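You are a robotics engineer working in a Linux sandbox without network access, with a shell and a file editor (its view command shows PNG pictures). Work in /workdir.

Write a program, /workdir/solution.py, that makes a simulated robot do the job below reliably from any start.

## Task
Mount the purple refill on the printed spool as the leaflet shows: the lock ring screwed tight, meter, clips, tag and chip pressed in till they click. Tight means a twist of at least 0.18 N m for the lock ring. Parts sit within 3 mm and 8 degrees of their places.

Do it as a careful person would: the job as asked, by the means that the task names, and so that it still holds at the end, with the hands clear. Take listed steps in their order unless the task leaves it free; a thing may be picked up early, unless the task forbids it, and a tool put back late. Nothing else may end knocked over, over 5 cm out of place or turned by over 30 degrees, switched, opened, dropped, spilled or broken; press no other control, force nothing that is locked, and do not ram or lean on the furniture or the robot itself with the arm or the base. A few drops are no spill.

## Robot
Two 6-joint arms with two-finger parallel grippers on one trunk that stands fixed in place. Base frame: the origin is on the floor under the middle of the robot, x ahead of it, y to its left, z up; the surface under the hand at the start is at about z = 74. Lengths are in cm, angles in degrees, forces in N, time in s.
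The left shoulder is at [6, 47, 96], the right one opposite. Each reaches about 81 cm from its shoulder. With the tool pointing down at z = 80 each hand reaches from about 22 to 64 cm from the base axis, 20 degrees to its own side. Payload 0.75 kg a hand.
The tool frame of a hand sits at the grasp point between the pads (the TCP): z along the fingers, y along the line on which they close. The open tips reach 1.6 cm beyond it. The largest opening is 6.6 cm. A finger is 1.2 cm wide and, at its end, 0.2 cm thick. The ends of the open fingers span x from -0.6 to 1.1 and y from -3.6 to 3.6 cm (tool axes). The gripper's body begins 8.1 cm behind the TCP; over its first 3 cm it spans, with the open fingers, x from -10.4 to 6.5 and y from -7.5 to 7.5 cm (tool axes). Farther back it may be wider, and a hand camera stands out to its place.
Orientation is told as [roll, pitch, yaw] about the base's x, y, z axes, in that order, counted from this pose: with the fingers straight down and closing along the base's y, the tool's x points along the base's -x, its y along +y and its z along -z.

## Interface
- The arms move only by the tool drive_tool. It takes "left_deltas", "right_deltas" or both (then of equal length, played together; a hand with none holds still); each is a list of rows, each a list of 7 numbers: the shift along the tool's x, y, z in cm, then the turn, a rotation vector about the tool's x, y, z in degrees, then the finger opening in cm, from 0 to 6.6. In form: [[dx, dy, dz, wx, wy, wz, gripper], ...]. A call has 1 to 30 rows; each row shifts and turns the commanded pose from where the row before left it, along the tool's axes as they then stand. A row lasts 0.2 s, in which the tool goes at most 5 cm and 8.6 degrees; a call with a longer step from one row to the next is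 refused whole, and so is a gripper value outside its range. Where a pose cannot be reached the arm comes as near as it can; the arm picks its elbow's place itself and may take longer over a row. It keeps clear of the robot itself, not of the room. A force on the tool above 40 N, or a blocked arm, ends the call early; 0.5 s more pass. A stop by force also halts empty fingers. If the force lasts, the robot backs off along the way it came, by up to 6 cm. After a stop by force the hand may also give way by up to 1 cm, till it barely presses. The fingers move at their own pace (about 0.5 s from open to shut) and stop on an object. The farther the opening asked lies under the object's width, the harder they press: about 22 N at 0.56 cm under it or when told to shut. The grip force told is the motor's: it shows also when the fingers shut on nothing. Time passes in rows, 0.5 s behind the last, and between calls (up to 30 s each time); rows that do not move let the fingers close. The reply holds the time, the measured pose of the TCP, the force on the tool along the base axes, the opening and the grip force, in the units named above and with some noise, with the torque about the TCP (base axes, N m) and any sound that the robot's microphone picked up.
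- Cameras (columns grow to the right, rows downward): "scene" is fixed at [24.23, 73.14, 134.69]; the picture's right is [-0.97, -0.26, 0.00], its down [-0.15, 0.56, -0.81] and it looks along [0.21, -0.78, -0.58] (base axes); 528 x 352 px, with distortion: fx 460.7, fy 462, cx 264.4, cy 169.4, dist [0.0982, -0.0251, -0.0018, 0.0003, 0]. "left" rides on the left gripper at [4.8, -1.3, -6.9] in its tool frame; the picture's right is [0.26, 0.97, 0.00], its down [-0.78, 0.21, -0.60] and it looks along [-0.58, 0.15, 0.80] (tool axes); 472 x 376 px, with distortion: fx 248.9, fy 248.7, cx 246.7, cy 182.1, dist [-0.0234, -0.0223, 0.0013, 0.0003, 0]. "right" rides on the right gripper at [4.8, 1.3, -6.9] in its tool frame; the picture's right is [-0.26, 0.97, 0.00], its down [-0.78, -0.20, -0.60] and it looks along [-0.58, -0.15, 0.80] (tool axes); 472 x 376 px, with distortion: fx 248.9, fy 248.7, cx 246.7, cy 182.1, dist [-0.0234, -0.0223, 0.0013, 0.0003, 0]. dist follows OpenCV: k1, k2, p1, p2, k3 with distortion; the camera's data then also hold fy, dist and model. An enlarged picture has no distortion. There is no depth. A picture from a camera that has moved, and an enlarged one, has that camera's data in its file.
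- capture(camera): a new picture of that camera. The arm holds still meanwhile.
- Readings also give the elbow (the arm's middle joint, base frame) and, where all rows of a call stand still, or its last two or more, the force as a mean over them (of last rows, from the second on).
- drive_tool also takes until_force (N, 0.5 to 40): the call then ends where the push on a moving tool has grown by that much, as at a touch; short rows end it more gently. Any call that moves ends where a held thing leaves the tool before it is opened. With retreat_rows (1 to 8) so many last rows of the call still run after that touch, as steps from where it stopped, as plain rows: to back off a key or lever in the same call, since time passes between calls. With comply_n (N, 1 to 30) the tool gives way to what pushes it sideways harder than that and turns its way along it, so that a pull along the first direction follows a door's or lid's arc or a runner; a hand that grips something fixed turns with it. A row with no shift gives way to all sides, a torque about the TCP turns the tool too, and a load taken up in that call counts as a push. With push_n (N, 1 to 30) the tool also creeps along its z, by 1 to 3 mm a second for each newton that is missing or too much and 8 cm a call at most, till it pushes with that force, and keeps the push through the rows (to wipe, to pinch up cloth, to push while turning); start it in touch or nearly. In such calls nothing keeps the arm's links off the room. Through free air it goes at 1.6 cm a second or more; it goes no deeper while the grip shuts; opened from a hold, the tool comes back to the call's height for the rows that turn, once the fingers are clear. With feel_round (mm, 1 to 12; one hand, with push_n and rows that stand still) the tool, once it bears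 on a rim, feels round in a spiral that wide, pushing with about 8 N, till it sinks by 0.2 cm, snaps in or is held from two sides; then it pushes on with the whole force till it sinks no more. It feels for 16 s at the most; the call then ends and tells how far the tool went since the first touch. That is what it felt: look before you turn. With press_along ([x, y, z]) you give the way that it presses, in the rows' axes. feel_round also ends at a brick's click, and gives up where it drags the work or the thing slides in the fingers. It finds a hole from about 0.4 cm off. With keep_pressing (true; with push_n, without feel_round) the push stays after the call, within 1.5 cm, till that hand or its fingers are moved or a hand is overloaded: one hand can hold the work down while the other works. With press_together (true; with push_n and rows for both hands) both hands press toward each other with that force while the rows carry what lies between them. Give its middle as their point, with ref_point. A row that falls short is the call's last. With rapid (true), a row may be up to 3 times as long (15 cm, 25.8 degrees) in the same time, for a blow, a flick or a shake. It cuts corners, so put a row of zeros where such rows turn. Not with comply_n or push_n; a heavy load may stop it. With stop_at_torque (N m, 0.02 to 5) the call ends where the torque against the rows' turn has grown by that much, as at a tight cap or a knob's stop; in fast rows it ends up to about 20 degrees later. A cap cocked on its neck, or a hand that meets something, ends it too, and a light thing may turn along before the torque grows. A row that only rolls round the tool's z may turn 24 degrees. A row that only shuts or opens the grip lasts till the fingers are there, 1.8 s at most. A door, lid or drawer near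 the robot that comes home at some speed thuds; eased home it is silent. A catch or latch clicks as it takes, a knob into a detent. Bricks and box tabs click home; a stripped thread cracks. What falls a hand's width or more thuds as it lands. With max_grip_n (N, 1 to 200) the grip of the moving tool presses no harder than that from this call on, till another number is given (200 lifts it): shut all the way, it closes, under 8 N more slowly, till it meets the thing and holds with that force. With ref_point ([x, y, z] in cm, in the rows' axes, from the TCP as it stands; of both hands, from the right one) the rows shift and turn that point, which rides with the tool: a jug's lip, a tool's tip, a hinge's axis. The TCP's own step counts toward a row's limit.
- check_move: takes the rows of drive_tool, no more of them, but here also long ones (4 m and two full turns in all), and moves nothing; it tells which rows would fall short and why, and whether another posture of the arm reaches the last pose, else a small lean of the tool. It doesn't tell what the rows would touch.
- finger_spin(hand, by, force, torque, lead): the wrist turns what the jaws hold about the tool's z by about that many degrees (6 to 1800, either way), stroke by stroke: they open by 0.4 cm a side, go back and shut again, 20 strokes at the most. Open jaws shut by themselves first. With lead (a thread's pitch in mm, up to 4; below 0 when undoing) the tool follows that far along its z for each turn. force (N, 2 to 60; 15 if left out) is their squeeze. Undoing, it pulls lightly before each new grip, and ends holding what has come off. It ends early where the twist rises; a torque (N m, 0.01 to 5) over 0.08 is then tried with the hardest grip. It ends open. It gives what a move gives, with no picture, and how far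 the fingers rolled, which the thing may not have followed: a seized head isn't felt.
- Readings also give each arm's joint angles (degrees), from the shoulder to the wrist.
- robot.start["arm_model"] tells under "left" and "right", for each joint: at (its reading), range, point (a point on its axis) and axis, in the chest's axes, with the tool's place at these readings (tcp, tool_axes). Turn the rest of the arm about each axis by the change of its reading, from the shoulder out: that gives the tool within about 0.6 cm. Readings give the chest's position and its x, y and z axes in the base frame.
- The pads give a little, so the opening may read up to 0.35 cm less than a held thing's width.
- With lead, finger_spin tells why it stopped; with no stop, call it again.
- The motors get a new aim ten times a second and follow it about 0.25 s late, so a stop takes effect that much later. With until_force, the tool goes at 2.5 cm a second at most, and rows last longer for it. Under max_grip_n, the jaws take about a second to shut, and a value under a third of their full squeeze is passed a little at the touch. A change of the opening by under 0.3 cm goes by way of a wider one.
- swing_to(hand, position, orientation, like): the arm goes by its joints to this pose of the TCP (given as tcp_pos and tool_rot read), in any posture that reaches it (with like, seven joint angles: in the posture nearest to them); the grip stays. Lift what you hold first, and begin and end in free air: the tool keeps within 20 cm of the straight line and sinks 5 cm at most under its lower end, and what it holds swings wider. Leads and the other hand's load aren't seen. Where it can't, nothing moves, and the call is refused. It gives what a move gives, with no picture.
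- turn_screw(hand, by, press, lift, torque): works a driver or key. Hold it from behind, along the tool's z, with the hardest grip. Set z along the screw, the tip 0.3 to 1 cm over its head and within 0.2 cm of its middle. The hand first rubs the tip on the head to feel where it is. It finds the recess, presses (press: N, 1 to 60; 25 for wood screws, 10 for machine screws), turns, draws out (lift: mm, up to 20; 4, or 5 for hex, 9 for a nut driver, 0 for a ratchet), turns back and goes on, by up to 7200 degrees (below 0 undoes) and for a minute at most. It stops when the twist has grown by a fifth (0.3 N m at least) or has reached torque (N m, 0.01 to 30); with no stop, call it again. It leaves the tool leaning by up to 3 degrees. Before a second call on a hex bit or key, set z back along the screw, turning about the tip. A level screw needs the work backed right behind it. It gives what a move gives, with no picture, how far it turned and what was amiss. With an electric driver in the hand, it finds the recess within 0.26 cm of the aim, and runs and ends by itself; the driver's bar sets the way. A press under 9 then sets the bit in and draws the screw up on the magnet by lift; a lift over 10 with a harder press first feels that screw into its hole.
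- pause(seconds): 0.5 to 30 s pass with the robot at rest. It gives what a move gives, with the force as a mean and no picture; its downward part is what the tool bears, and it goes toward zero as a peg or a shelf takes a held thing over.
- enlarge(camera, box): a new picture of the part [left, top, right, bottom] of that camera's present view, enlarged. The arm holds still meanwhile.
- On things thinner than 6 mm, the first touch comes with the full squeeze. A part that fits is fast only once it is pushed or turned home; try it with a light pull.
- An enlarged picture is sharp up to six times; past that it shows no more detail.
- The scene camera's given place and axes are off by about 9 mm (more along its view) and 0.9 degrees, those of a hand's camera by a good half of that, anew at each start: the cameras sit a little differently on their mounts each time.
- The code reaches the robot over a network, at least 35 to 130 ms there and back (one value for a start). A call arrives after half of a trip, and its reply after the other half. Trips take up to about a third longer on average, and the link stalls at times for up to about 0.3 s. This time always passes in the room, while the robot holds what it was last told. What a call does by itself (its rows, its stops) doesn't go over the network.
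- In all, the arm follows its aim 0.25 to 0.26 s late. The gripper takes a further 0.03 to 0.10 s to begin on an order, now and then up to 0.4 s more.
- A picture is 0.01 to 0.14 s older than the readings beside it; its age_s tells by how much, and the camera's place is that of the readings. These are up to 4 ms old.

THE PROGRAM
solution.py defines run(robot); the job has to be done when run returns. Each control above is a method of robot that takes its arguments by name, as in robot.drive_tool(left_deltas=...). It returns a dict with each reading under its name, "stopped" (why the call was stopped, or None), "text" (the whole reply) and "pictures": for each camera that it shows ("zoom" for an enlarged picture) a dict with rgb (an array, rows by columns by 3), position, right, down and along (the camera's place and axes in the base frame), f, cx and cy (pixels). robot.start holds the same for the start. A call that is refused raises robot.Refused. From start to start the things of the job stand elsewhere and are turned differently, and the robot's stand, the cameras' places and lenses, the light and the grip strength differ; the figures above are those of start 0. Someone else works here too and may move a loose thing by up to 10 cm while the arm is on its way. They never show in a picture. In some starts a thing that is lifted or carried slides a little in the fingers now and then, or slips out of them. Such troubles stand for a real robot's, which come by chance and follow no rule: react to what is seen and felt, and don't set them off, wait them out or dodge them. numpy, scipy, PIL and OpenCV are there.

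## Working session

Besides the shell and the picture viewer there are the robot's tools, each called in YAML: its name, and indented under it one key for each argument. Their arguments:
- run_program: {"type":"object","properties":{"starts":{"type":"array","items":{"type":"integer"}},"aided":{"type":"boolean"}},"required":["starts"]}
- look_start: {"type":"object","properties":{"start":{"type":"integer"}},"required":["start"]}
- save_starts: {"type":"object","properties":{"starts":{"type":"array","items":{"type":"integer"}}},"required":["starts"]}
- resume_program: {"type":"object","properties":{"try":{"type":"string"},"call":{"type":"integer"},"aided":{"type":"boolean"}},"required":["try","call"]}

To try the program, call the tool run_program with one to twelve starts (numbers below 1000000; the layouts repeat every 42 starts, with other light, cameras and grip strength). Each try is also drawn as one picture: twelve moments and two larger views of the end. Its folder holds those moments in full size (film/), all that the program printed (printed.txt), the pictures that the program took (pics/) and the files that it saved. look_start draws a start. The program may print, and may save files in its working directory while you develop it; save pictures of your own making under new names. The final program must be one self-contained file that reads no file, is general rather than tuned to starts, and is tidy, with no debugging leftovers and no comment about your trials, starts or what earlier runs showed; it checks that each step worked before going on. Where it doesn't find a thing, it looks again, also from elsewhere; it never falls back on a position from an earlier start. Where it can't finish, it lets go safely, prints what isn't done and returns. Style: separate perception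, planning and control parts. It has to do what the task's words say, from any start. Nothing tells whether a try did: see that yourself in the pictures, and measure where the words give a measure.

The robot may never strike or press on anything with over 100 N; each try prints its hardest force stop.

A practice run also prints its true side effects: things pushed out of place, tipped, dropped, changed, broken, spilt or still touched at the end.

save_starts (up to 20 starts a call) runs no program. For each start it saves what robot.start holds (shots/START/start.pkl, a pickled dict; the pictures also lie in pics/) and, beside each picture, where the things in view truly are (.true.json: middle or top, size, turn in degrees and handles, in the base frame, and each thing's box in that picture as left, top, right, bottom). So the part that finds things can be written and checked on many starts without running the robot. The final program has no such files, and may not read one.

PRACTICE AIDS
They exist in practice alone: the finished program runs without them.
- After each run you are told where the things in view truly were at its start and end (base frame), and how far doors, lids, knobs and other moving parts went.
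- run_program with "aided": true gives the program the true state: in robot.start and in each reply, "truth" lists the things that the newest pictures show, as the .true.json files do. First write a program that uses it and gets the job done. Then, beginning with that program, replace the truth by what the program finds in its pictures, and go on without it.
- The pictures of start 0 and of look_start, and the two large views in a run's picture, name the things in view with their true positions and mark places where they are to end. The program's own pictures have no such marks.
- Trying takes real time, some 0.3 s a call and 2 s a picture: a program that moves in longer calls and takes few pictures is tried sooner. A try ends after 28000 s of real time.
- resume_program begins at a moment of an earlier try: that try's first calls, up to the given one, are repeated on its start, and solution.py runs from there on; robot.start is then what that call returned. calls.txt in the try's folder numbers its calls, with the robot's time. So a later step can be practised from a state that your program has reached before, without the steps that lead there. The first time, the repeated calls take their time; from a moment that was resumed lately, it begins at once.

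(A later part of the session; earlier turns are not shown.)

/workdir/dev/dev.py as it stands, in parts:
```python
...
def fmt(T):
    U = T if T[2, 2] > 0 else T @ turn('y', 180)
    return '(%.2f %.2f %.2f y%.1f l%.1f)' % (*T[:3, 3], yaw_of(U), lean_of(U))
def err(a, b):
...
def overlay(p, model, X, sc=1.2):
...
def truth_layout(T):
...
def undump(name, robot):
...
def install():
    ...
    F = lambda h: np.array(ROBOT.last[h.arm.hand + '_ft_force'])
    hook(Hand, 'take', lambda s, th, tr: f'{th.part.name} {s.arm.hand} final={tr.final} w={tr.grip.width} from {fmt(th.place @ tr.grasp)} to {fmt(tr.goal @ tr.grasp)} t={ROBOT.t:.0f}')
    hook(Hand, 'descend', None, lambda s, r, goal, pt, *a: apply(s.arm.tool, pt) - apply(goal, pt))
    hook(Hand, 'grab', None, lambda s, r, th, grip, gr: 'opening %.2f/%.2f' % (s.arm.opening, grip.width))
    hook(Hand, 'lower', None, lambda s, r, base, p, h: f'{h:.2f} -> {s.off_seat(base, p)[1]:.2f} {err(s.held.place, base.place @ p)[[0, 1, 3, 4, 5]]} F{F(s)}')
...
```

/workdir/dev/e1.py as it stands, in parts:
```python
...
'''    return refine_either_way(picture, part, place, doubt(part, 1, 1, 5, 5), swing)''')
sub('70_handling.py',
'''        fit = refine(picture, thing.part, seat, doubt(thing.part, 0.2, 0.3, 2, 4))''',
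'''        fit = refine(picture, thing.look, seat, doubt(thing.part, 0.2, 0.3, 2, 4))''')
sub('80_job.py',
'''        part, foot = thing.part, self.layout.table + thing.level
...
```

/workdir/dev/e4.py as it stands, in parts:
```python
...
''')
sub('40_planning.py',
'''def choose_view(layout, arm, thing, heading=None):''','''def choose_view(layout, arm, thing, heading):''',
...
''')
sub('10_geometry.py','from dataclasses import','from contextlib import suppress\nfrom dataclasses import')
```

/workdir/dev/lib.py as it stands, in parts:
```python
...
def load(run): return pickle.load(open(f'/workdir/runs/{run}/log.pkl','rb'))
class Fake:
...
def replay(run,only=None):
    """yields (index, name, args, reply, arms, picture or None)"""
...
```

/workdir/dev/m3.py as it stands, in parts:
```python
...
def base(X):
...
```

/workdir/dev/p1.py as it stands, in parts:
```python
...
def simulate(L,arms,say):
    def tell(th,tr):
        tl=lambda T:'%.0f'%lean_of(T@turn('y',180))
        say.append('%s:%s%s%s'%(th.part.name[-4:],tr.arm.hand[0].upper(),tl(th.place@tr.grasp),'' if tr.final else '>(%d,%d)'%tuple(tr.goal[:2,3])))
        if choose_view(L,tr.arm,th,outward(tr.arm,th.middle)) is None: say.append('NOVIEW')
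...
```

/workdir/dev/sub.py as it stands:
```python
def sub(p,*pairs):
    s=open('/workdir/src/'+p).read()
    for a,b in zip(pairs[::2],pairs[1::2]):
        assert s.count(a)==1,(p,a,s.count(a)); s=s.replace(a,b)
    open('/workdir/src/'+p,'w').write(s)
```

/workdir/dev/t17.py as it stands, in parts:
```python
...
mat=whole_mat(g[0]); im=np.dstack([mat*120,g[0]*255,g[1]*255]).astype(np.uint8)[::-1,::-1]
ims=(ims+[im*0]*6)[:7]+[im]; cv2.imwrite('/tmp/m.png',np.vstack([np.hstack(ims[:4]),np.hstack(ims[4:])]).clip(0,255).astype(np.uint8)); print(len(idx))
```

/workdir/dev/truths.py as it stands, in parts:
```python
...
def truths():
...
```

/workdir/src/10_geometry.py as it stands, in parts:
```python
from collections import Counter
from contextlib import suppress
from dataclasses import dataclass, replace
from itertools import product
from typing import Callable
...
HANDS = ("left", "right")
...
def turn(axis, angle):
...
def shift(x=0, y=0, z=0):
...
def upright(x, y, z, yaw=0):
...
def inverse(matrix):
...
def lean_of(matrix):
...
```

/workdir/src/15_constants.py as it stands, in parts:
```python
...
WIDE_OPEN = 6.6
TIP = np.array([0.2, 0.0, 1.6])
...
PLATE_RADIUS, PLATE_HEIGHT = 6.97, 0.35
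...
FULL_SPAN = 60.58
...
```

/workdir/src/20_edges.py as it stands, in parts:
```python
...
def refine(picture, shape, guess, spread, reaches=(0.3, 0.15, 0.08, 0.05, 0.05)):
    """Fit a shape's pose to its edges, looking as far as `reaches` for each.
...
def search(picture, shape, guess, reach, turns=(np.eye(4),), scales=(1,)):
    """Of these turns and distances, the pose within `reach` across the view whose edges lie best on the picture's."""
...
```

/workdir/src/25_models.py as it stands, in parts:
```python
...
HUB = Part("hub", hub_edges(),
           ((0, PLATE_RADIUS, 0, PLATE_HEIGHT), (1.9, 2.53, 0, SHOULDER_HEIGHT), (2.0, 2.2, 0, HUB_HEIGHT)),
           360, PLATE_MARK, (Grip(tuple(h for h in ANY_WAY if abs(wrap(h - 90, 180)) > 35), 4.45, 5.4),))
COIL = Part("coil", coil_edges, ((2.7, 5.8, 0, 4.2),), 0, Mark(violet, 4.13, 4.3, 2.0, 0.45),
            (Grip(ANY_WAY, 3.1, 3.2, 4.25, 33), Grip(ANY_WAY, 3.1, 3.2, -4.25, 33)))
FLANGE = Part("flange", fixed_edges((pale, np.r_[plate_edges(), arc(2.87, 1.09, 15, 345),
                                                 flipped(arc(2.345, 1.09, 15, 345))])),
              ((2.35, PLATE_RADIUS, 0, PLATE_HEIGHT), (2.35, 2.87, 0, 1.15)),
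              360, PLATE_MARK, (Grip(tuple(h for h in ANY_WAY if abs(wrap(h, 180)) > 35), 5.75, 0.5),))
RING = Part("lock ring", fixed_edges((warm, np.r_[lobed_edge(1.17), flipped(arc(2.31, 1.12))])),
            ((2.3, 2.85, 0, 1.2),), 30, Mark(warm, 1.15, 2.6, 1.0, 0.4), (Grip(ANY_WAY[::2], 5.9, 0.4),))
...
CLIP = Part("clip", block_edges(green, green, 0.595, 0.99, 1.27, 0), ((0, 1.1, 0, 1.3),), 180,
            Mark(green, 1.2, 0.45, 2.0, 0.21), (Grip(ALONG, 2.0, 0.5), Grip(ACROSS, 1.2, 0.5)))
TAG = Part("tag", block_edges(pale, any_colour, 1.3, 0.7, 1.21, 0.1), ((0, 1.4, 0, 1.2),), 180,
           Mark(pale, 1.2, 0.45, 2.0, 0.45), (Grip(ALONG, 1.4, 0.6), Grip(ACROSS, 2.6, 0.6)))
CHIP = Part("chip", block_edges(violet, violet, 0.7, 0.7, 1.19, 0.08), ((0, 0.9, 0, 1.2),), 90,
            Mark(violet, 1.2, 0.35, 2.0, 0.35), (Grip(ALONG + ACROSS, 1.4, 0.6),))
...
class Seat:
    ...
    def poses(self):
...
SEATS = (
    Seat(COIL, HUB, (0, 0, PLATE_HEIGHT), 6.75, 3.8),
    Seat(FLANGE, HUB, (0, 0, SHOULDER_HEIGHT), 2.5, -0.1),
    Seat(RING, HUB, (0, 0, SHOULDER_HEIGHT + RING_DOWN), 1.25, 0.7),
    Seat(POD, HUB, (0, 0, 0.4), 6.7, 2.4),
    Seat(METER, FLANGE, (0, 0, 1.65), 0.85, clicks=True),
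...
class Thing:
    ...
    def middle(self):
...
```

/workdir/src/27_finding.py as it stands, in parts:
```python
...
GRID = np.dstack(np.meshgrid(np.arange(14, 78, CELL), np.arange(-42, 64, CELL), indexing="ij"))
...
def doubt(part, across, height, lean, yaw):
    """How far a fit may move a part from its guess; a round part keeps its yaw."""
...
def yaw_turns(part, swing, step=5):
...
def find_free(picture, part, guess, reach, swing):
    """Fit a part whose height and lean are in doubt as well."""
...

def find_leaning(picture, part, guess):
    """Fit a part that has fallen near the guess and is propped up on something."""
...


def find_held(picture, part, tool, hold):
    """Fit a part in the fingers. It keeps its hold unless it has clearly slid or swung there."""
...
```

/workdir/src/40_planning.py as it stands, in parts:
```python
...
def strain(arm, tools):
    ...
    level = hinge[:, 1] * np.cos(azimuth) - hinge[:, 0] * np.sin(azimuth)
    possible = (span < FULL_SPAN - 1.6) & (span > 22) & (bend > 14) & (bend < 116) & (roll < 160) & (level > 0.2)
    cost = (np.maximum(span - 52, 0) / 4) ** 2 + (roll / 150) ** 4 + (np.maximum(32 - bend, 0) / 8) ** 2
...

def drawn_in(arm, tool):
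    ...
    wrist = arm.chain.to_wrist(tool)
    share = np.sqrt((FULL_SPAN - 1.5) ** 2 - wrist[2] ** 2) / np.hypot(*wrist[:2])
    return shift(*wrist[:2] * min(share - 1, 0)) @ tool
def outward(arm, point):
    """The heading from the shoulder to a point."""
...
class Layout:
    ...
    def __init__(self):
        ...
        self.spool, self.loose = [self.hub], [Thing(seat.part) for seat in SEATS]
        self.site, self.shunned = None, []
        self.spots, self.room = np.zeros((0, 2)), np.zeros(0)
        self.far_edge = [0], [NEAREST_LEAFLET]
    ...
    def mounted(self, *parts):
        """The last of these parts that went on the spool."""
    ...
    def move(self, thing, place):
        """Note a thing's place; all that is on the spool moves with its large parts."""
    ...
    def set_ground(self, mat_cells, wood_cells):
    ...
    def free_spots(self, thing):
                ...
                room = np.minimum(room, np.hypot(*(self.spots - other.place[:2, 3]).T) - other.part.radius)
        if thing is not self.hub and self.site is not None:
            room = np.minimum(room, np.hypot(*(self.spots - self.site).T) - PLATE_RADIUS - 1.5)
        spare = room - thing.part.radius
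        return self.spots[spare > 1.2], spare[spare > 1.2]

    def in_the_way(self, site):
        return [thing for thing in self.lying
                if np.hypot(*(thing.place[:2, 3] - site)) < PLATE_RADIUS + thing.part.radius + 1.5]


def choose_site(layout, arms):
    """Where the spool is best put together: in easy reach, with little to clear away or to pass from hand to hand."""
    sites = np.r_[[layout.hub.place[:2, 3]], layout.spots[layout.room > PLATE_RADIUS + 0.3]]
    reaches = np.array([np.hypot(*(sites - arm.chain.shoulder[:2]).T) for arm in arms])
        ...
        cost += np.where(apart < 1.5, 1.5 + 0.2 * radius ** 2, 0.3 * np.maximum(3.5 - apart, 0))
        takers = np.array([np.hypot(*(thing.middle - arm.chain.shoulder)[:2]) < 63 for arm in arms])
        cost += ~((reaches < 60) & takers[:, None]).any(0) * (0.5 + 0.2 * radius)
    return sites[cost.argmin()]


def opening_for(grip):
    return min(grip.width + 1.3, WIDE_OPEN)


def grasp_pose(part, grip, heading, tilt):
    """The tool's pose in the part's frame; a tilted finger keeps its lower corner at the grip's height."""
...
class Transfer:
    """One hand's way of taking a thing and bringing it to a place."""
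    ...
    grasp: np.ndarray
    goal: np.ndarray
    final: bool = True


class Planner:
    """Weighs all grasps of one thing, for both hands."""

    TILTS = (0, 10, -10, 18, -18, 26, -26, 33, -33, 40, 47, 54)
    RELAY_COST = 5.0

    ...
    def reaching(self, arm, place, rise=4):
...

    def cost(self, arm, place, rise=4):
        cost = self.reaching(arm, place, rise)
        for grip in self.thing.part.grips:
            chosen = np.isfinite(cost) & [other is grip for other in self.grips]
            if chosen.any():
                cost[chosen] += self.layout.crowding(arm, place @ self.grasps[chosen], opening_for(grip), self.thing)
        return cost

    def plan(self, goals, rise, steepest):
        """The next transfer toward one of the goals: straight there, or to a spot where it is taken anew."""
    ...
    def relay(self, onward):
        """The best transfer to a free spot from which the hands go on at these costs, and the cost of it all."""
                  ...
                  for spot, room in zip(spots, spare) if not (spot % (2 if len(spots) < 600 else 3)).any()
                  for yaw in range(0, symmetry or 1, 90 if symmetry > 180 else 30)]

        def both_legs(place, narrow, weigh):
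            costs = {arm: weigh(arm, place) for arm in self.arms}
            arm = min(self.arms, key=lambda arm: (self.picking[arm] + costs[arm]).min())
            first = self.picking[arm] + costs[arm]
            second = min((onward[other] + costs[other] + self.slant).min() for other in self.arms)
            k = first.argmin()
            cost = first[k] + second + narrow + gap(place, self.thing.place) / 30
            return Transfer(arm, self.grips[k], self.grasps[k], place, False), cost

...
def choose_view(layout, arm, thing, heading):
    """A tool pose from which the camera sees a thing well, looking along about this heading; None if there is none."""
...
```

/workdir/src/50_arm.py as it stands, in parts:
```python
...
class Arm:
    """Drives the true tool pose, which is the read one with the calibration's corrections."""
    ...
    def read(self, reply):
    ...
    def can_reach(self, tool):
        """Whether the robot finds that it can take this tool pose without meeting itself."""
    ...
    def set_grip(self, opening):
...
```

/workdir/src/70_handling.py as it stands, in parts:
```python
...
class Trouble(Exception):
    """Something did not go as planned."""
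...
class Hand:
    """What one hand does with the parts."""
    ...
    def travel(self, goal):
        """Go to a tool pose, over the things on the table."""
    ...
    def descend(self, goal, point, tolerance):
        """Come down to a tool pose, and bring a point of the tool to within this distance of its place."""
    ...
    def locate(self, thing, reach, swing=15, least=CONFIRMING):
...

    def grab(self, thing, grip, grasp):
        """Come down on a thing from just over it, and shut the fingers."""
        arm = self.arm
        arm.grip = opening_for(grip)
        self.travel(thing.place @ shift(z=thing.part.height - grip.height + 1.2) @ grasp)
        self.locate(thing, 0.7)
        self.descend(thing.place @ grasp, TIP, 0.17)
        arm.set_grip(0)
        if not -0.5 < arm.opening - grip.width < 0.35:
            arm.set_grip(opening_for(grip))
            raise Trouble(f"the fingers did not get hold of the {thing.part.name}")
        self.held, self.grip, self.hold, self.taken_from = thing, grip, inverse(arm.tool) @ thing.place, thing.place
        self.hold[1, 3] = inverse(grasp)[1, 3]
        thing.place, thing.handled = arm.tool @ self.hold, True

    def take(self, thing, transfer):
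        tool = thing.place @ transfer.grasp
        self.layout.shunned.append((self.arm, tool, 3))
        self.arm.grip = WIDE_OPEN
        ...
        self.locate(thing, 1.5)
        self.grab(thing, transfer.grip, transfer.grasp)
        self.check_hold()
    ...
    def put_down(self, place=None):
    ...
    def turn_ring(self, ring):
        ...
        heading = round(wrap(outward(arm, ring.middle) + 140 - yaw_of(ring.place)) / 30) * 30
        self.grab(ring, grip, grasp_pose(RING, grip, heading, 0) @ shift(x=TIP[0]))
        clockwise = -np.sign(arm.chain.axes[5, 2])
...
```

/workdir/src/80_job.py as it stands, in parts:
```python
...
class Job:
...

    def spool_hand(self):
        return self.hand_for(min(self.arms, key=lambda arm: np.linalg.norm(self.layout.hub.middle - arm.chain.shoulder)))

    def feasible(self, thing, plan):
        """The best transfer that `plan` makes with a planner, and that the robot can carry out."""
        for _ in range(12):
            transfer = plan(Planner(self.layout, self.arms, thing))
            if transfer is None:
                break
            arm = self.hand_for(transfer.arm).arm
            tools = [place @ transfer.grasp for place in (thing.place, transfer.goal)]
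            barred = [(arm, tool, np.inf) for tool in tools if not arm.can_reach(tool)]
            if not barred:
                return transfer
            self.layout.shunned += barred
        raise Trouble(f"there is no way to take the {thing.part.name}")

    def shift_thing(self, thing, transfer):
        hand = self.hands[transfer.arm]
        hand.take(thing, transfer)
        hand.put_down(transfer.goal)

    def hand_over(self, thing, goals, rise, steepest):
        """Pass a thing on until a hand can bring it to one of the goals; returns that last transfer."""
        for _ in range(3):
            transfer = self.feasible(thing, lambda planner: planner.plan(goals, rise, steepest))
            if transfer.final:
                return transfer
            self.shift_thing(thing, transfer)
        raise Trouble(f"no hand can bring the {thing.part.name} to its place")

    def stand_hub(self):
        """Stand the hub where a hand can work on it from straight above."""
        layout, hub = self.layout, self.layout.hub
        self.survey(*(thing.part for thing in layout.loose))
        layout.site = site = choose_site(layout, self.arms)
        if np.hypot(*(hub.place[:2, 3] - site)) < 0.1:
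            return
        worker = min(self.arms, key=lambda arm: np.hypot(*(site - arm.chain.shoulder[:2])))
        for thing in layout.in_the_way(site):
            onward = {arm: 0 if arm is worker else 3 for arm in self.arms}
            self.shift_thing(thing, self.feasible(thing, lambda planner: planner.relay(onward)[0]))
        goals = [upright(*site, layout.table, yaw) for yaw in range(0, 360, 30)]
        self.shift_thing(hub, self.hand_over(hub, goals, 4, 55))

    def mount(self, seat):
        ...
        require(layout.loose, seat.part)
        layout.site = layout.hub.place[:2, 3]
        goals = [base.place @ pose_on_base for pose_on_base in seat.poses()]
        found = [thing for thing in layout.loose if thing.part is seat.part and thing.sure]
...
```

```bash
cd /workdir/dev && python - <<'E'
from sub import sub
sub('40_planning.py',
'(span < FULL_SPAN - 1.6)','(span < FULL_SPAN - 1.0)',
'(FULL_SPAN - 1.5) ** 2','(FULL_SPAN - 0.9) ** 2',
'''def opening_for(grip):
    return min(grip.width + 1.3, WIDE_OPEN)
''','''def opening_for(grip, askew=0):
    return min(grip.width + 1.3 + abs(askew) / 20, WIDE_OPEN)
''',
'''    goal: np.ndarray
    final: bool = True
''','''    goal: np.ndarray
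    final: bool = True
    askew: float = 0.0       # by how much the shutting fingers turn the thing into that grasp

    def tool_for(self, place):
        return place @ turn("z", self.askew) @ self.grasp
''',
'''    TILTS = (0, 10, -10, 18, -18, 26, -26, 33, -33, 40, 47, 54)
''','''    TILTS = (0, 10, -10, 18, -18, 26, -26, 33, -33, 39, 44, 48, 54)
    ASKEW = (0, 14, -14, 28, -28)
''',
'''    def cost(self, arm, place, rise=4):
        cost = self.reaching(arm, place, rise)
''','''    def cost(self, arm, place, rise=4, askew=0):
        place = place @ turn("z", askew)
        cost = self.reaching(arm, place, rise)
''',
'''opening_for(grip), self.thing)
        return cost
''','''opening_for(grip, askew), self.thing)
        return cost

    def fetching(self, arm):
        """The cost of each grasp, and how askew it is, if a small block need not be taken squarely."""
        angles = np.array(self.ASKEW if self.thing.part in (CLIP, TAG, CHIP) else [0])
        costs = np.array([self.cost(arm, self.thing.place, askew=angle) + abs(angle) ** 0.5 for angle in angles])
        return costs.min(0) + self.slant, angles[costs.argmin(0)]
''',
'''        def both_legs(place, narrow, weigh):
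            costs = {arm: weigh(arm, place) for arm in self.arms}
            arm = min(self.arms, key=lambda arm: (self.picking[arm] + costs[arm]).min())
            first = self.picking[arm] + costs[arm]
''','''        fetching = {arm: self.fetching(arm) for arm in self.arms}

        def both_legs(place, narrow, weigh):
            costs = {arm: weigh(arm, place) for arm in self.arms}
            arm = min(self.arms, key=lambda arm: (fetching[arm][0] + costs[arm]).min())
            first, askew = fetching[arm][0] + costs[arm], fetching[arm][1]
''',
'''self.grasps[k], place, False), cost''','''self.grasps[k], place, False, askew[k]), cost''',
'''symmetry > 180 else 30)]

        fetching''','''symmetry > 180 else 30)]
        fetching''')
sub('70_handling.py',
'''    def grab(self, thing, grip, grasp):
        """Come down on a thing from just over it, and shut the fingers."""
        arm = self.arm
        arm.grip = opening_for(grip)
        self.travel(thing.place @ shift(z=thing.part.height - grip.height + 1.2) @ grasp)
        self.locate(thing, 0.7)
        self.descend(thing.place @ grasp, TIP, 0.17)
        arm.set_grip(0)
        if not -0.5 < arm.opening - grip.width < 0.35:
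            arm.set_grip(opening_for(grip))
            raise Trouble(f"the fingers did not get hold of the {thing.part.name}")
        self.held, self.grip, self.hold, self.taken_from = thing, grip, inverse(arm.tool) @ thing.place, thing.place
        self.hold[1, 3] = inverse(grasp)[1, 3]
''','''    def grab(self, thing, transfer):
        """Come down on a thing from just over it, and shut the fingers."""
        arm, grip = self.arm, transfer.grip
        arm.grip = opening = opening_for(grip, transfer.askew)
        self.travel(transfer.tool_for(thing.place @ shift(z=thing.part.height - grip.height + 1.2)))
        self.locate(thing, 0.7)
        self.descend(transfer.tool_for(thing.place), TIP, 0.17)
        arm.set_grip(0)
        if not -0.5 < arm.opening - grip.width < 0.35:
            arm.set_grip(opening)
            raise Trouble(f"the fingers did not get hold of the {thing.part.name}")
        self.held, self.grip, self.taken_from = thing, grip, thing.place @ turn("z", transfer.askew)
        self.hold = inverse(arm.tool) @ self.taken_from
        self.hold[1, 3] = inverse(transfer.grasp)[1, 3]
''',
'''        tool = thing.place @ transfer.grasp
''','''        tool = transfer.tool_for(thing.place)
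''',
'self.grab(thing, transfer.grip, transfer.grasp)','self.grab(thing, transfer)',
'self.grab(ring, grip, grasp_pose(RING, grip, heading, 0) @ shift(x=TIP[0]))','self.grab(ring, Transfer(arm, grip, grasp_pose(RING, grip, heading, 0) @ shift(x=TIP[0]), ring.place))')
sub('80_job.py','''            tools = [place @ transfer.grasp for place in (thing.place, transfer.goal)]
''','''            tools = transfer.tool_for(thing.place), transfer.goal @ transfer.grasp
''')
s=open('dev.py').read()
s=s.replace("lambda s, r, th, grip, gr: 'opening %.2f/%.2f' % (s.arm.opening, grip.width)","lambda s, r, th, tr: 'opening %.2f/%.2f' % (s.arm.opening, tr.grip.width)").replace("w={tr.grip.width} from","w={tr.grip.width} askew={tr.askew} from")
open('dev.py','w').write(s)
E
cat > p2.py <<'E'
from p1 import *
import lib
from truths import truths
TT=truths(); S=pickle.load(open('/workdir/shots/0/start.pkl','rb')); arms=[Arm(Fake(S),h) for h in HANDS]
def make(seed):
    rng=np.random.default_rng(seed); ok=[s for s in sorted(TT) if any(t['name']=='blue pulley' for t in TT[s])]; T=TT[ok[rng.integers(len(ok))]]
    L=truth_layout(T); px,py=[t['centre'][:2] for t in T if t['name']=='blue pulley'][0]
    mat=(GRID[...,0]>px-17.3)&(GRID[...,0]<px+20)&(GRID[...,1]>py-58.5)&(GRID[...,1]<py-5.5); L.set_ground(mat,GRID[...,0]<px+rng.uniform(20,27))
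    for th in rng.choice(L.things,3,replace=False):
        for _ in range(500):
            r=th.part.radius; far=rng.random()<.6
            p=np.array([rng.uniform(px+(8 if far else -17.3+r),px+17-r*.7),rng.uniform(py-58.5+r,py-5.5-r)])
            if np.hypot(p[0]-6,abs(p[1])-47)<73.5 and all(np.hypot(*(p-o.place[:2,3]))>r+o.part.radius+2.5 for o in L.things if o is not th):
                th.place=upright(*p,74,rng.uniform(0,360)); break
    return L
if __name__=='__main__':
  for seed in eval(sys.argv[1]):
    L=make(seed); say=[]; t0=time.time(); np.random.seed(seed)
    try: simulate(L,arms,say)
    except Trouble as e: say.append('FAIL '+str(e))
    print(seed,' '.join(say),'%.0fs'%(time.time()-t0),flush=True)
E
sed -i "s/tl(th.place@tr.grasp),'' if/tl(th.place@tr.grasp)+('a%d'%tr.askew if tr.askew else ''),'' if/" p1.py
(OMP_NUM_THREADS=1 timeout 560 python p2.py 'range(0,120,2)' > /tmp/a.txt & OMP_NUM_THREADS=1 timeout 560 python p2.py 'range(1,120,2)' > /tmp/b.txt; wait); cat /tmp/a.txt /tmp/b.txt | wc -l;  cat /tmp/a.txt /tmp/b.txt | grep -E "FAIL|NOVIEW"; cat /tmp/a.txt /tmp/b.txt | grep -cE "a-?[12]"
```

```text
120
20 site [44. 12.] d52 hub:L18 coil:L0 FAIL flange(58.73 -13.08 74.00 y86.9 l0.0) 2s
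15 site [54. 21.] d55 hub:L18 coil:L0 FAIL flange(58.38 -2.78 74.00 y75.8 l0.0) 2s
113 site [ 42. -17.] d47 tag:R10>(46,-6) chip:R0>(36,-6) hub:L48>(42,-16) hub:R0 FAIL coil(60.41 21.60 74.00 y163.8 l0.0) 5s
7
```

```bash
cd /workdir/dev && cat > t15.py <<'E'
from lib import *
for st,part in (('030_start20/st_550',TAG),('030_start23/st_168',FLANGE),('030_start24/st_650',CHIP)):
    J=undump(f'/workdir/runs/{st}.pkl',None); L=J.layout; th=[t for t in L.loose if t.part is part][0]
    if part is FLANGE: L.far_edge=([0],[72])
    P=Planner(L,J.arms,th); seat=[s for s in SEATS if s.part is part][0]; base=L.mounted(seat.base)
    for a in J.arms: c,k=P.fetching(a); print(a.hand,'reach',np.isfinite(P.reaching(a,th.place)).sum(),'pick',np.isfinite(P.picking[a]).sum(),P.picking[a].min(),'fetch',np.isfinite(c).sum(),c.min(),k[c.argmin()],P.tilts[c.argmin()])
    tr=P.plan([shift(z=seat.end)@base.place@p for p in seat.poses()],seat.entry-seat.end+3,26); print(st,tr and (tr.arm.hand,fmt(tr.tool_for(th.place)),fmt(tr.goal),tr.askew,tr.final))
E
python t15.py
```

```text
left reach 5 pick 0 inf fetch 1 9.679697367076532 14 18
right reach 0 pick 0 inf fetch 0 inf 0 0
030_start20/st_550 ('left', '(61.61 14.19 76.35 y-6.6 l18.0)', '(42.00 9.00 74.01 y0.0 l0.0)', np.int64(14), False)
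left reach 1 pick 0 inf fetch 0 inf 0 0
right reach 24 pick 21 5.5641073324961265 fetch 21 5.5641073324961265 0 33
030_start23/st_168 ('right', '(59.69 -4.06 76.16 y40.0 l33.0)', '(48.00 0.00 73.93 y90.0 l0.0)', np.int64(0), False)
left reach 0 pick 0 inf fetch 0 inf 0 0
right reach 0 pick 0 inf fetch 6 12.807348270349493 -28 39
030_start24/st_650 ('right', '(61.36 -3.46 76.30 y55.1 l39.0)', '(48.00 -15.00 74.02 y0.0 l0.0)', np.int64(-28), False)
```

```bash
cd /workdir/dev && python - <<'E'
from sub import sub
sub('40_planning.py',
'''        self.site, self.shunned = None, []
''','''        self.reserved, self.shunned = {}, []
''',
'''        if thing is not self.hub and self.site is not None:
            room = np.minimum(room, np.hypot(*(self.spots - self.site).T) - PLATE_RADIUS - 1.5)
''','''        for other, spot in self.reserved.items():
            if other is not thing:
                room = np.minimum(room, np.hypot(*(self.spots - spot).T) - other.part.radius - 1.5)
''',
'''    def in_the_way(self, site):
        return [thing for thing in self.lying
                if np.hypot(*(thing.place[:2, 3] - site)) < PLATE_RADIUS + thing.part.radius + 1.5]
''','''    def in_the_way(self, thing, spot):
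        return [other for other in self.lying if other is not thing
                and np.hypot(*(other.place[:2, 3] - spot)) < thing.part.radius + other.part.radius + 1.5]

    def without_small_things(self):
        cleared = copy(self)
        cleared.loose = [thing for thing in self.loose if thing.part.radius > RING.radius]
        return cleared
''',
'''        takers = np.array([np.hypot(*(thing.middle - arm.chain.shoulder)[:2]) < 63 for arm in arms])
        cost += ~((reaches < 60) & takers[:, None]).any(0) * (0.5 + 0.2 * radius)
''','''        to_shoulders = np.array([(arm.chain.shoulder - thing.middle)[:2] for arm in arms])
        distances = np.hypot(*to_shoulders.T)
        cost += ~((reaches < 60) & (distances < 63)[:, None]).any(0) * (0.5 + 0.2 * radius)
        if distances.min() > 58 and thing.part is not COIL:
            leaning_hand = thing.middle[:2] + 10 * to_shoulders[distances.argmin()] / distances.min()
            cost += np.clip(15 - np.hypot(*(sites - leaning_hand).T), 0, 5) * (apart >= 1.5)
''',
'''in easy reach, with little to clear away or to pass from hand to hand."""''',
'''in easy reach, with little to clear away or to pass
    from hand to hand, and not where a hand has to lean to reach a far part."""''')
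sub('10_geometry.py','from contextlib import suppress\n','from contextlib import suppress\nfrom copy import copy\n')
sub('80_job.py',
'''        for _ in range(3):
            transfer = self.feasible(thing, lambda planner: planner.plan(goals, rise, steepest))
            if transfer.final:
''','''        def plan(planner):
            return planner.plan(goals, rise, steepest)

        for _ in range(3):
            if plan(Planner(self.layout, self.arms, thing)) is None:
                transfer = plan(Planner(self.layout.without_small_things(), self.arms, thing))
                if transfer:
                    self.make_room(thing, transfer.goal[:2, 3])
            transfer = self.feasible(thing, plan)
            if transfer.final:
''',
'''    def hand_over(self''','''    def make_room(self, thing, spot):
        """Clear away what lies where a thing is to stand, if possible to where the hand at the spool can take it."""
        layout = self.layout
        layout.reserved[thing] = spot
        worker = self.nearest_arm(layout.reserved[layout.hub])
        onward = {arm: 0 if arm is worker else 3 for arm in self.arms}
        for other in layout.in_the_way(thing, spot):
            self.shift_thing(other, self.feasible(other, lambda planner: planner.relay(onward)[0]))

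    def hand_over(self''',
'''    def spool_hand(self):
        return self.hand_for(min(self.arms, key=lambda arm: np.linalg.norm(self.layout.hub.middle - arm.chain.shoulder)))
''','''    def nearest_arm(self, spot):
        return min(self.arms, key=lambda arm: np.hypot(*(spot - arm.chain.shoulder[:2])))

    def spool_hand(self):
        return self.hand_for(self.nearest_arm(self.layout.hub.middle[:2]))
''',
'''        layout.site = site = choose_site(layout, self.arms)
        if np.hypot(*(hub.place[:2, 3] - site)) < 0.1:
            return
        worker = min(self.arms, key=lambda arm: np.hypot(*(site - arm.chain.shoulder[:2])))
        for thing in layout.in_the_way(site):
            onward = {arm: 0 if arm is worker else 3 for arm in self.arms}
            self.shift_thing(thing, self.feasible(thing, lambda planner: planner.relay(onward)[0]))
        goals = [upright(*site, layout.table, yaw) for yaw in range(0, 360, 30)]
        self.shift_thing(hub, self.hand_over(hub, goals, 4, 55))
''','''        site = choose_site(layout, self.arms)
        if np.hypot(*(hub.place[:2, 3] - site)) > 0.1:
            self.make_room(hub, site)
            goals = [upright(*site, layout.table, yaw) for yaw in range(0, 360, 30)]
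            self.shift_thing(hub, self.hand_over(hub, goals, 4, 55))
''',
'''        layout.site = layout.hub.place[:2, 3]
''','''        layout.reserved = {layout.hub: layout.hub.place[:2, 3]}
''')
E
cat > p2.py <<'E'
"""runs the real Job logic with the hands replaced by teleports"""
import lib
from lib import *
from truths import truths
import builtins
TT=truths(); S=pickle.load(open('/workdir/shots/0/start.pkl','rb'))
def make(seed):
    rng=np.random.default_rng(seed); ok=[s for s in sorted(TT) if any(t['name']=='blue pulley' for t in TT[s])]; T=TT[ok[rng.integers(len(ok))]]
    L=truth_layout(T); px,py=[t['centre'][:2] for t in T if t['name']=='blue pulley'][0]
    mat=(GRID[...,0]>px-17.3)&(GRID[...,0]<px+20)&(GRID[...,1]>py-58.5)&(GRID[...,1]<py-5.5); L.set_ground(mat,GRID[...,0]<px+rng.uniform(20,27))
    for th in rng.choice(L.things,3,replace=False):
        for _ in range(500):
            r=th.part.radius; far=rng.random()<.6
            p=np.array([rng.uniform(px+(8 if far else -17.3+r),px+17-r*.7),rng.uniform(py-58.5+r,py-5.5-r)])
            if np.hypot(p[0]-6,abs(p[1])-47)<73.5 and all(np.hypot(*(p-o.place[:2,3]))>r+o.part.radius+2.5 for o in L.things if o is not th):
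                th.place=upright(*p,74,rng.uniform(0,360)); break
    return L
say=[]
def take(s,th,tr):
    say.append('%s:%s%.0f%s%s'%(th.part.name[-4:],tr.arm.hand[0].upper(),lean_of(tr.tool_for(th.place)@turn('y',180)),'a%d'%tr.askew if tr.askew else '','' if tr.final and th.part is not HUB else '>(%d,%d)'%tuple(tr.goal[:2,3])))
    if choose_view(s.layout,s.arm,th,outward(s.arm,th.middle)) is None: say.append('NOVIEW')
    s.th=th
def put(s,place): s.th.place=place
def confirm(s,hand,th,seat,base,p):
    th.place=base.place@p; s.layout.loose.remove(th); s.layout.spool.append(th)
def survey(s,*a):
    for t in s.layout.things: t.sure=True
Hand.take=take; Hand.put_down=put; Hand.mount=lambda *a:None; Hand.park=lambda s:None; Job.confirm=confirm; Job.survey=survey; Arm.can_reach=lambda *a:True
Job.tighten=lambda s:s.layout.move(s.layout.hub,s.layout.hub.place@turn('z',np.random.uniform(0,360)))
def sim(L):
    J=Job(Fake(S)); J.layout=J.scout.layout=L
    for h in J.hands.values(): h.layout=L
    try:
        for name,step,args in list(J.steps())[1:]: step(*args)
    except Trouble as e: say.append('FAIL '+str(e)+' '.join(fmt(t.place) for t in L.things if t.part.name in str(e)))
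    return J
if __name__=='__main__':
  for seed in eval(sys.argv[1]):
    say.clear(); t0=time.time(); np.random.seed(seed); sim(make(seed))
    print(seed,' '.join(say),'%.0fs'%(time.time()-t0),flush=True)
E
cat > p2.sh <<'E'
(OMP_NUM_THREADS=1 timeout 570 python p2.py "range($1,$2,2)" > /tmp/a.txt & OMP_NUM_THREADS=1 timeout 570 python p2.py "range($1+1,$2,2)" > /tmp/b.txt; wait); cat /tmp/a.txt /tmp/b.txt | wc -lw;  cat /tmp/a.txt /tmp/b.txt | grep -E "FAIL|NOVIEW"
E
bash p2.sh 0 300; cat /tmp/a.txt /tmp/b.txt | grep -E "^(15|20|113) "
```

```text
     97    1331
20 clip:L0>(46,20) hub:L18>(37,10) coil:L0 ange:R26>(52,2) ange:L18 ring:L10 pod:L0 eter:L0 clip:L0 clip:R10>(33,-3) clip:L10 tag:L26 chip:R39a-28>(33,-3) chip:L10 14s
15 hub:L18>(54,22) coil:L0 ring:L0>(40,36) eter:L18>(56,36) tag:L0>(38,18) ange:R33>(44,6) ange:L0 ring:L0 pod:L0 eter:L0 clip:L10 clip:L0 tag:L0 chip:L18 11s
```

```bash
cd /workdir/dev && python - <<'E'
s=open('../src/80_job.py').read()
a=s.index('    def feasible(self'); b=s.index('    def stand_hub')
s=s[:a]+'''    def feasible(self, thing, plan):
        """The best transfer that `plan` makes with a planner and that the robot can carry out; None if there is none."""
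        for _ in range(12):
            transfer = plan(Planner(self.layout, self.arms, thing))
            if transfer is None:
                break
            arm = self.hand_for(transfer.arm).arm
            tools = transfer.tool_for(thing.place), transfer.goal @ transfer.grasp
            barred = [(arm, tool, np.inf) for tool in tools if not arm.can_reach(tool)]
            if not barred:
                return transfer
            self.layout.shunned += barred
        return None

    def shift_thing(self, thing, transfer):
        hand = self.hands[transfer.arm]
        hand.take(thing, transfer)
        hand.put_down(transfer.goal)

    def set_aside(self, thing):
        """Move a thing to a free spot, if possible to one where the hand that works on the spool can take it."""
        worker = self.nearest_arm(self.layout.reserved[self.layout.hub])
        onward = {arm: 0 if arm is worker else 3 for arm in self.arms}
        transfer = self.feasible(thing, lambda planner: planner.relay(onward)[0])
        if transfer is None:
            raise Trouble(f"there is no way to move the {thing.part.name}")
        self.shift_thing(thing, transfer)

    def make_room(self, thing, spot):
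        self.layout.reserved[thing] = spot
        for other in self.layout.in_the_way(thing, spot):
            self.set_aside(other)

    def hand_over(self, thing, goals, rise, steepest):
        """Pass a thing on until a hand can bring it to one of the goals; returns that last transfer."""
        for _ in range(4):
            transfer = self.feasible(thing, lambda planner: planner.plan(goals, rise, steepest))
            if transfer is None:
                transfer = Planner(self.layout.without_small_things(), self.arms, thing).plan(goals, rise, steepest)
                if transfer is None:
                    break
                self.make_room(thing, transfer.goal[:2, 3])
            elif transfer.final:
                return transfer
            else:
                self.shift_thing(thing, transfer)
        raise Trouble(f"no hand can bring the {thing.part.name} to its place")

'''+s[b:]
open('../src/80_job.py','w').write(s)
E
bash p2.sh 96 400
```

```text
    181    2476
```

```bash
cd /workdir/dev && python - <<'E'
s=open('../src/27_finding.py').read()
a=s.index('def find_leaning'); b=s.index('def find_held')
s=s[:a]+'''def find_fallen(picture, part, guess, reach, highest):
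    """Fit a part that has fallen near the guess on the table, and may lie askew on other things, up to this high."""
    fits, spread, reaches = [], doubt(part, 1, 1, 8, 8), (0.5, 0.3, 0.2, 0.12, 0.08, 0.05, 0.05)
    for lean, side in [(0, 0), *product((11,), range(0, 360, 60)), *product((22, 33), range(0, 360, 36))]:
        tipped = turn("z", side) @ turn("x", lean) @ turn("z", -side)
        lowest = part.radius * np.sin(np.radians(lean))
        turns = [shift(z=height) @ tipped @ yaw for height in np.arange(lowest, highest, 1.0)
                 for yaw in yaw_turns(part, 30 if part.radius > 2.5 else 90, 10)]
        fits.append(refine(picture, part, search(picture, part, guess, reach, turns), spread, reaches))
    return find_free(picture, part, max(fits, key=lambda fit: fit.support * (fit.coverage > 0.5)).place, 0.5, 180)


'''+s[b:]
open('../src/27_finding.py','w').write(s)
E
cat > t20.py <<'E'
import lib
from lib import *
rf=lib.refine; S=[]
def refine_(*a,**k):
    f=rf(*a,**k); S.append(f.support); return f
lib.refine=refine_; ims=[]
for run,idx,part,G,hi in (('030_start26',{223,225,227},FLANGE,upright(46.5,14.5,74,110),8.5),):
  for i,n,k,r,arms,p in replay(run,idx):
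    S.clear(); t0=time.time(); f=find_fallen(p,part,G,3.5,hi); print(i,'%.2f %.2f'%(f.support,f.coverage),fmt(f.place),np.sort(S)[::-1][:10],'%.1fs'%(time.time()-t0)); ims.append(overlay(p,part,f.place))
cv2.imwrite('/tmp/m.png',np.hstack(ims))
E
python t20.py; dev=1; grep -n "identify flange" ../runs/028_start12/notes.txt | sed -n 1,200p | awk '$0 ~ /tilt[1-9]/' | head -8
```

```text
223 0.95 0.79 (47.16 16.07 80.63 y93.5 l24.6) [0.95 0.95 0.95 0.95 0.95 0.95 0.95 0.91 0.39 0.37] 2.5s
225 0.98 0.87 (47.25 16.12 80.61 y93.5 l24.5) [0.98 0.98 0.98 0.98 0.98 0.98 0.98 0.98 0.98 0.98] 2.6s
227 0.89 0.80 (47.03 16.11 80.59 y93.4 l24.6) [0.89 0.89 0.89 0.89 0.89 0.85 0.61 0.59 0.38 0.37] 2.4s
133:#308   identify flange s0.37 c0.71 (37.01 -19.18 74.02 y47.9 l0.2)  T[0.31 -0.79 0.12 y2 tilt6]
143:#327   identify flange s0.28 c1.00 (36.83 -18.43 74.22 y45.6 l0.1)  T[0.13 -0.03 0.32 y-0 tilt6]
146:#345   identify flange s0.35 c1.00 (36.64 -18.39 74.24 y46.4 l0.1)  T[-0.06 0.01 0.34 y0 tilt6]
147:#354   identify flange s0.28 c0.96 (36.52 -19.27 74.11 y44.8 l0.1)  T[-0.18 -0.87 0.21 y-1 tilt6]
148:#362   identify flange s0.34 c0.99 (36.90 -18.48 74.24 y44.9 l0.2)  T[0.20 -0.08 0.34 y-1 tilt6]
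149:#368   identify flange s0.33 c0.66 (37.00 -19.31 74.09 y47.1 l0.2)  T[0.30 -0.91 0.19 y1 tilt6]
150:#369   identify flange s0.12 c0.82 (71.92 -14.38 74.06 y-133.1 l0.1)  T[35.22 4.02 0.16 y-179 tilt6]
151:#370   identify flange s0.00 c0.96 (72.10 26.74 74.08 y88.1 l0.0)  T[35.40 45.14 0.18 y42 tilt6]
```

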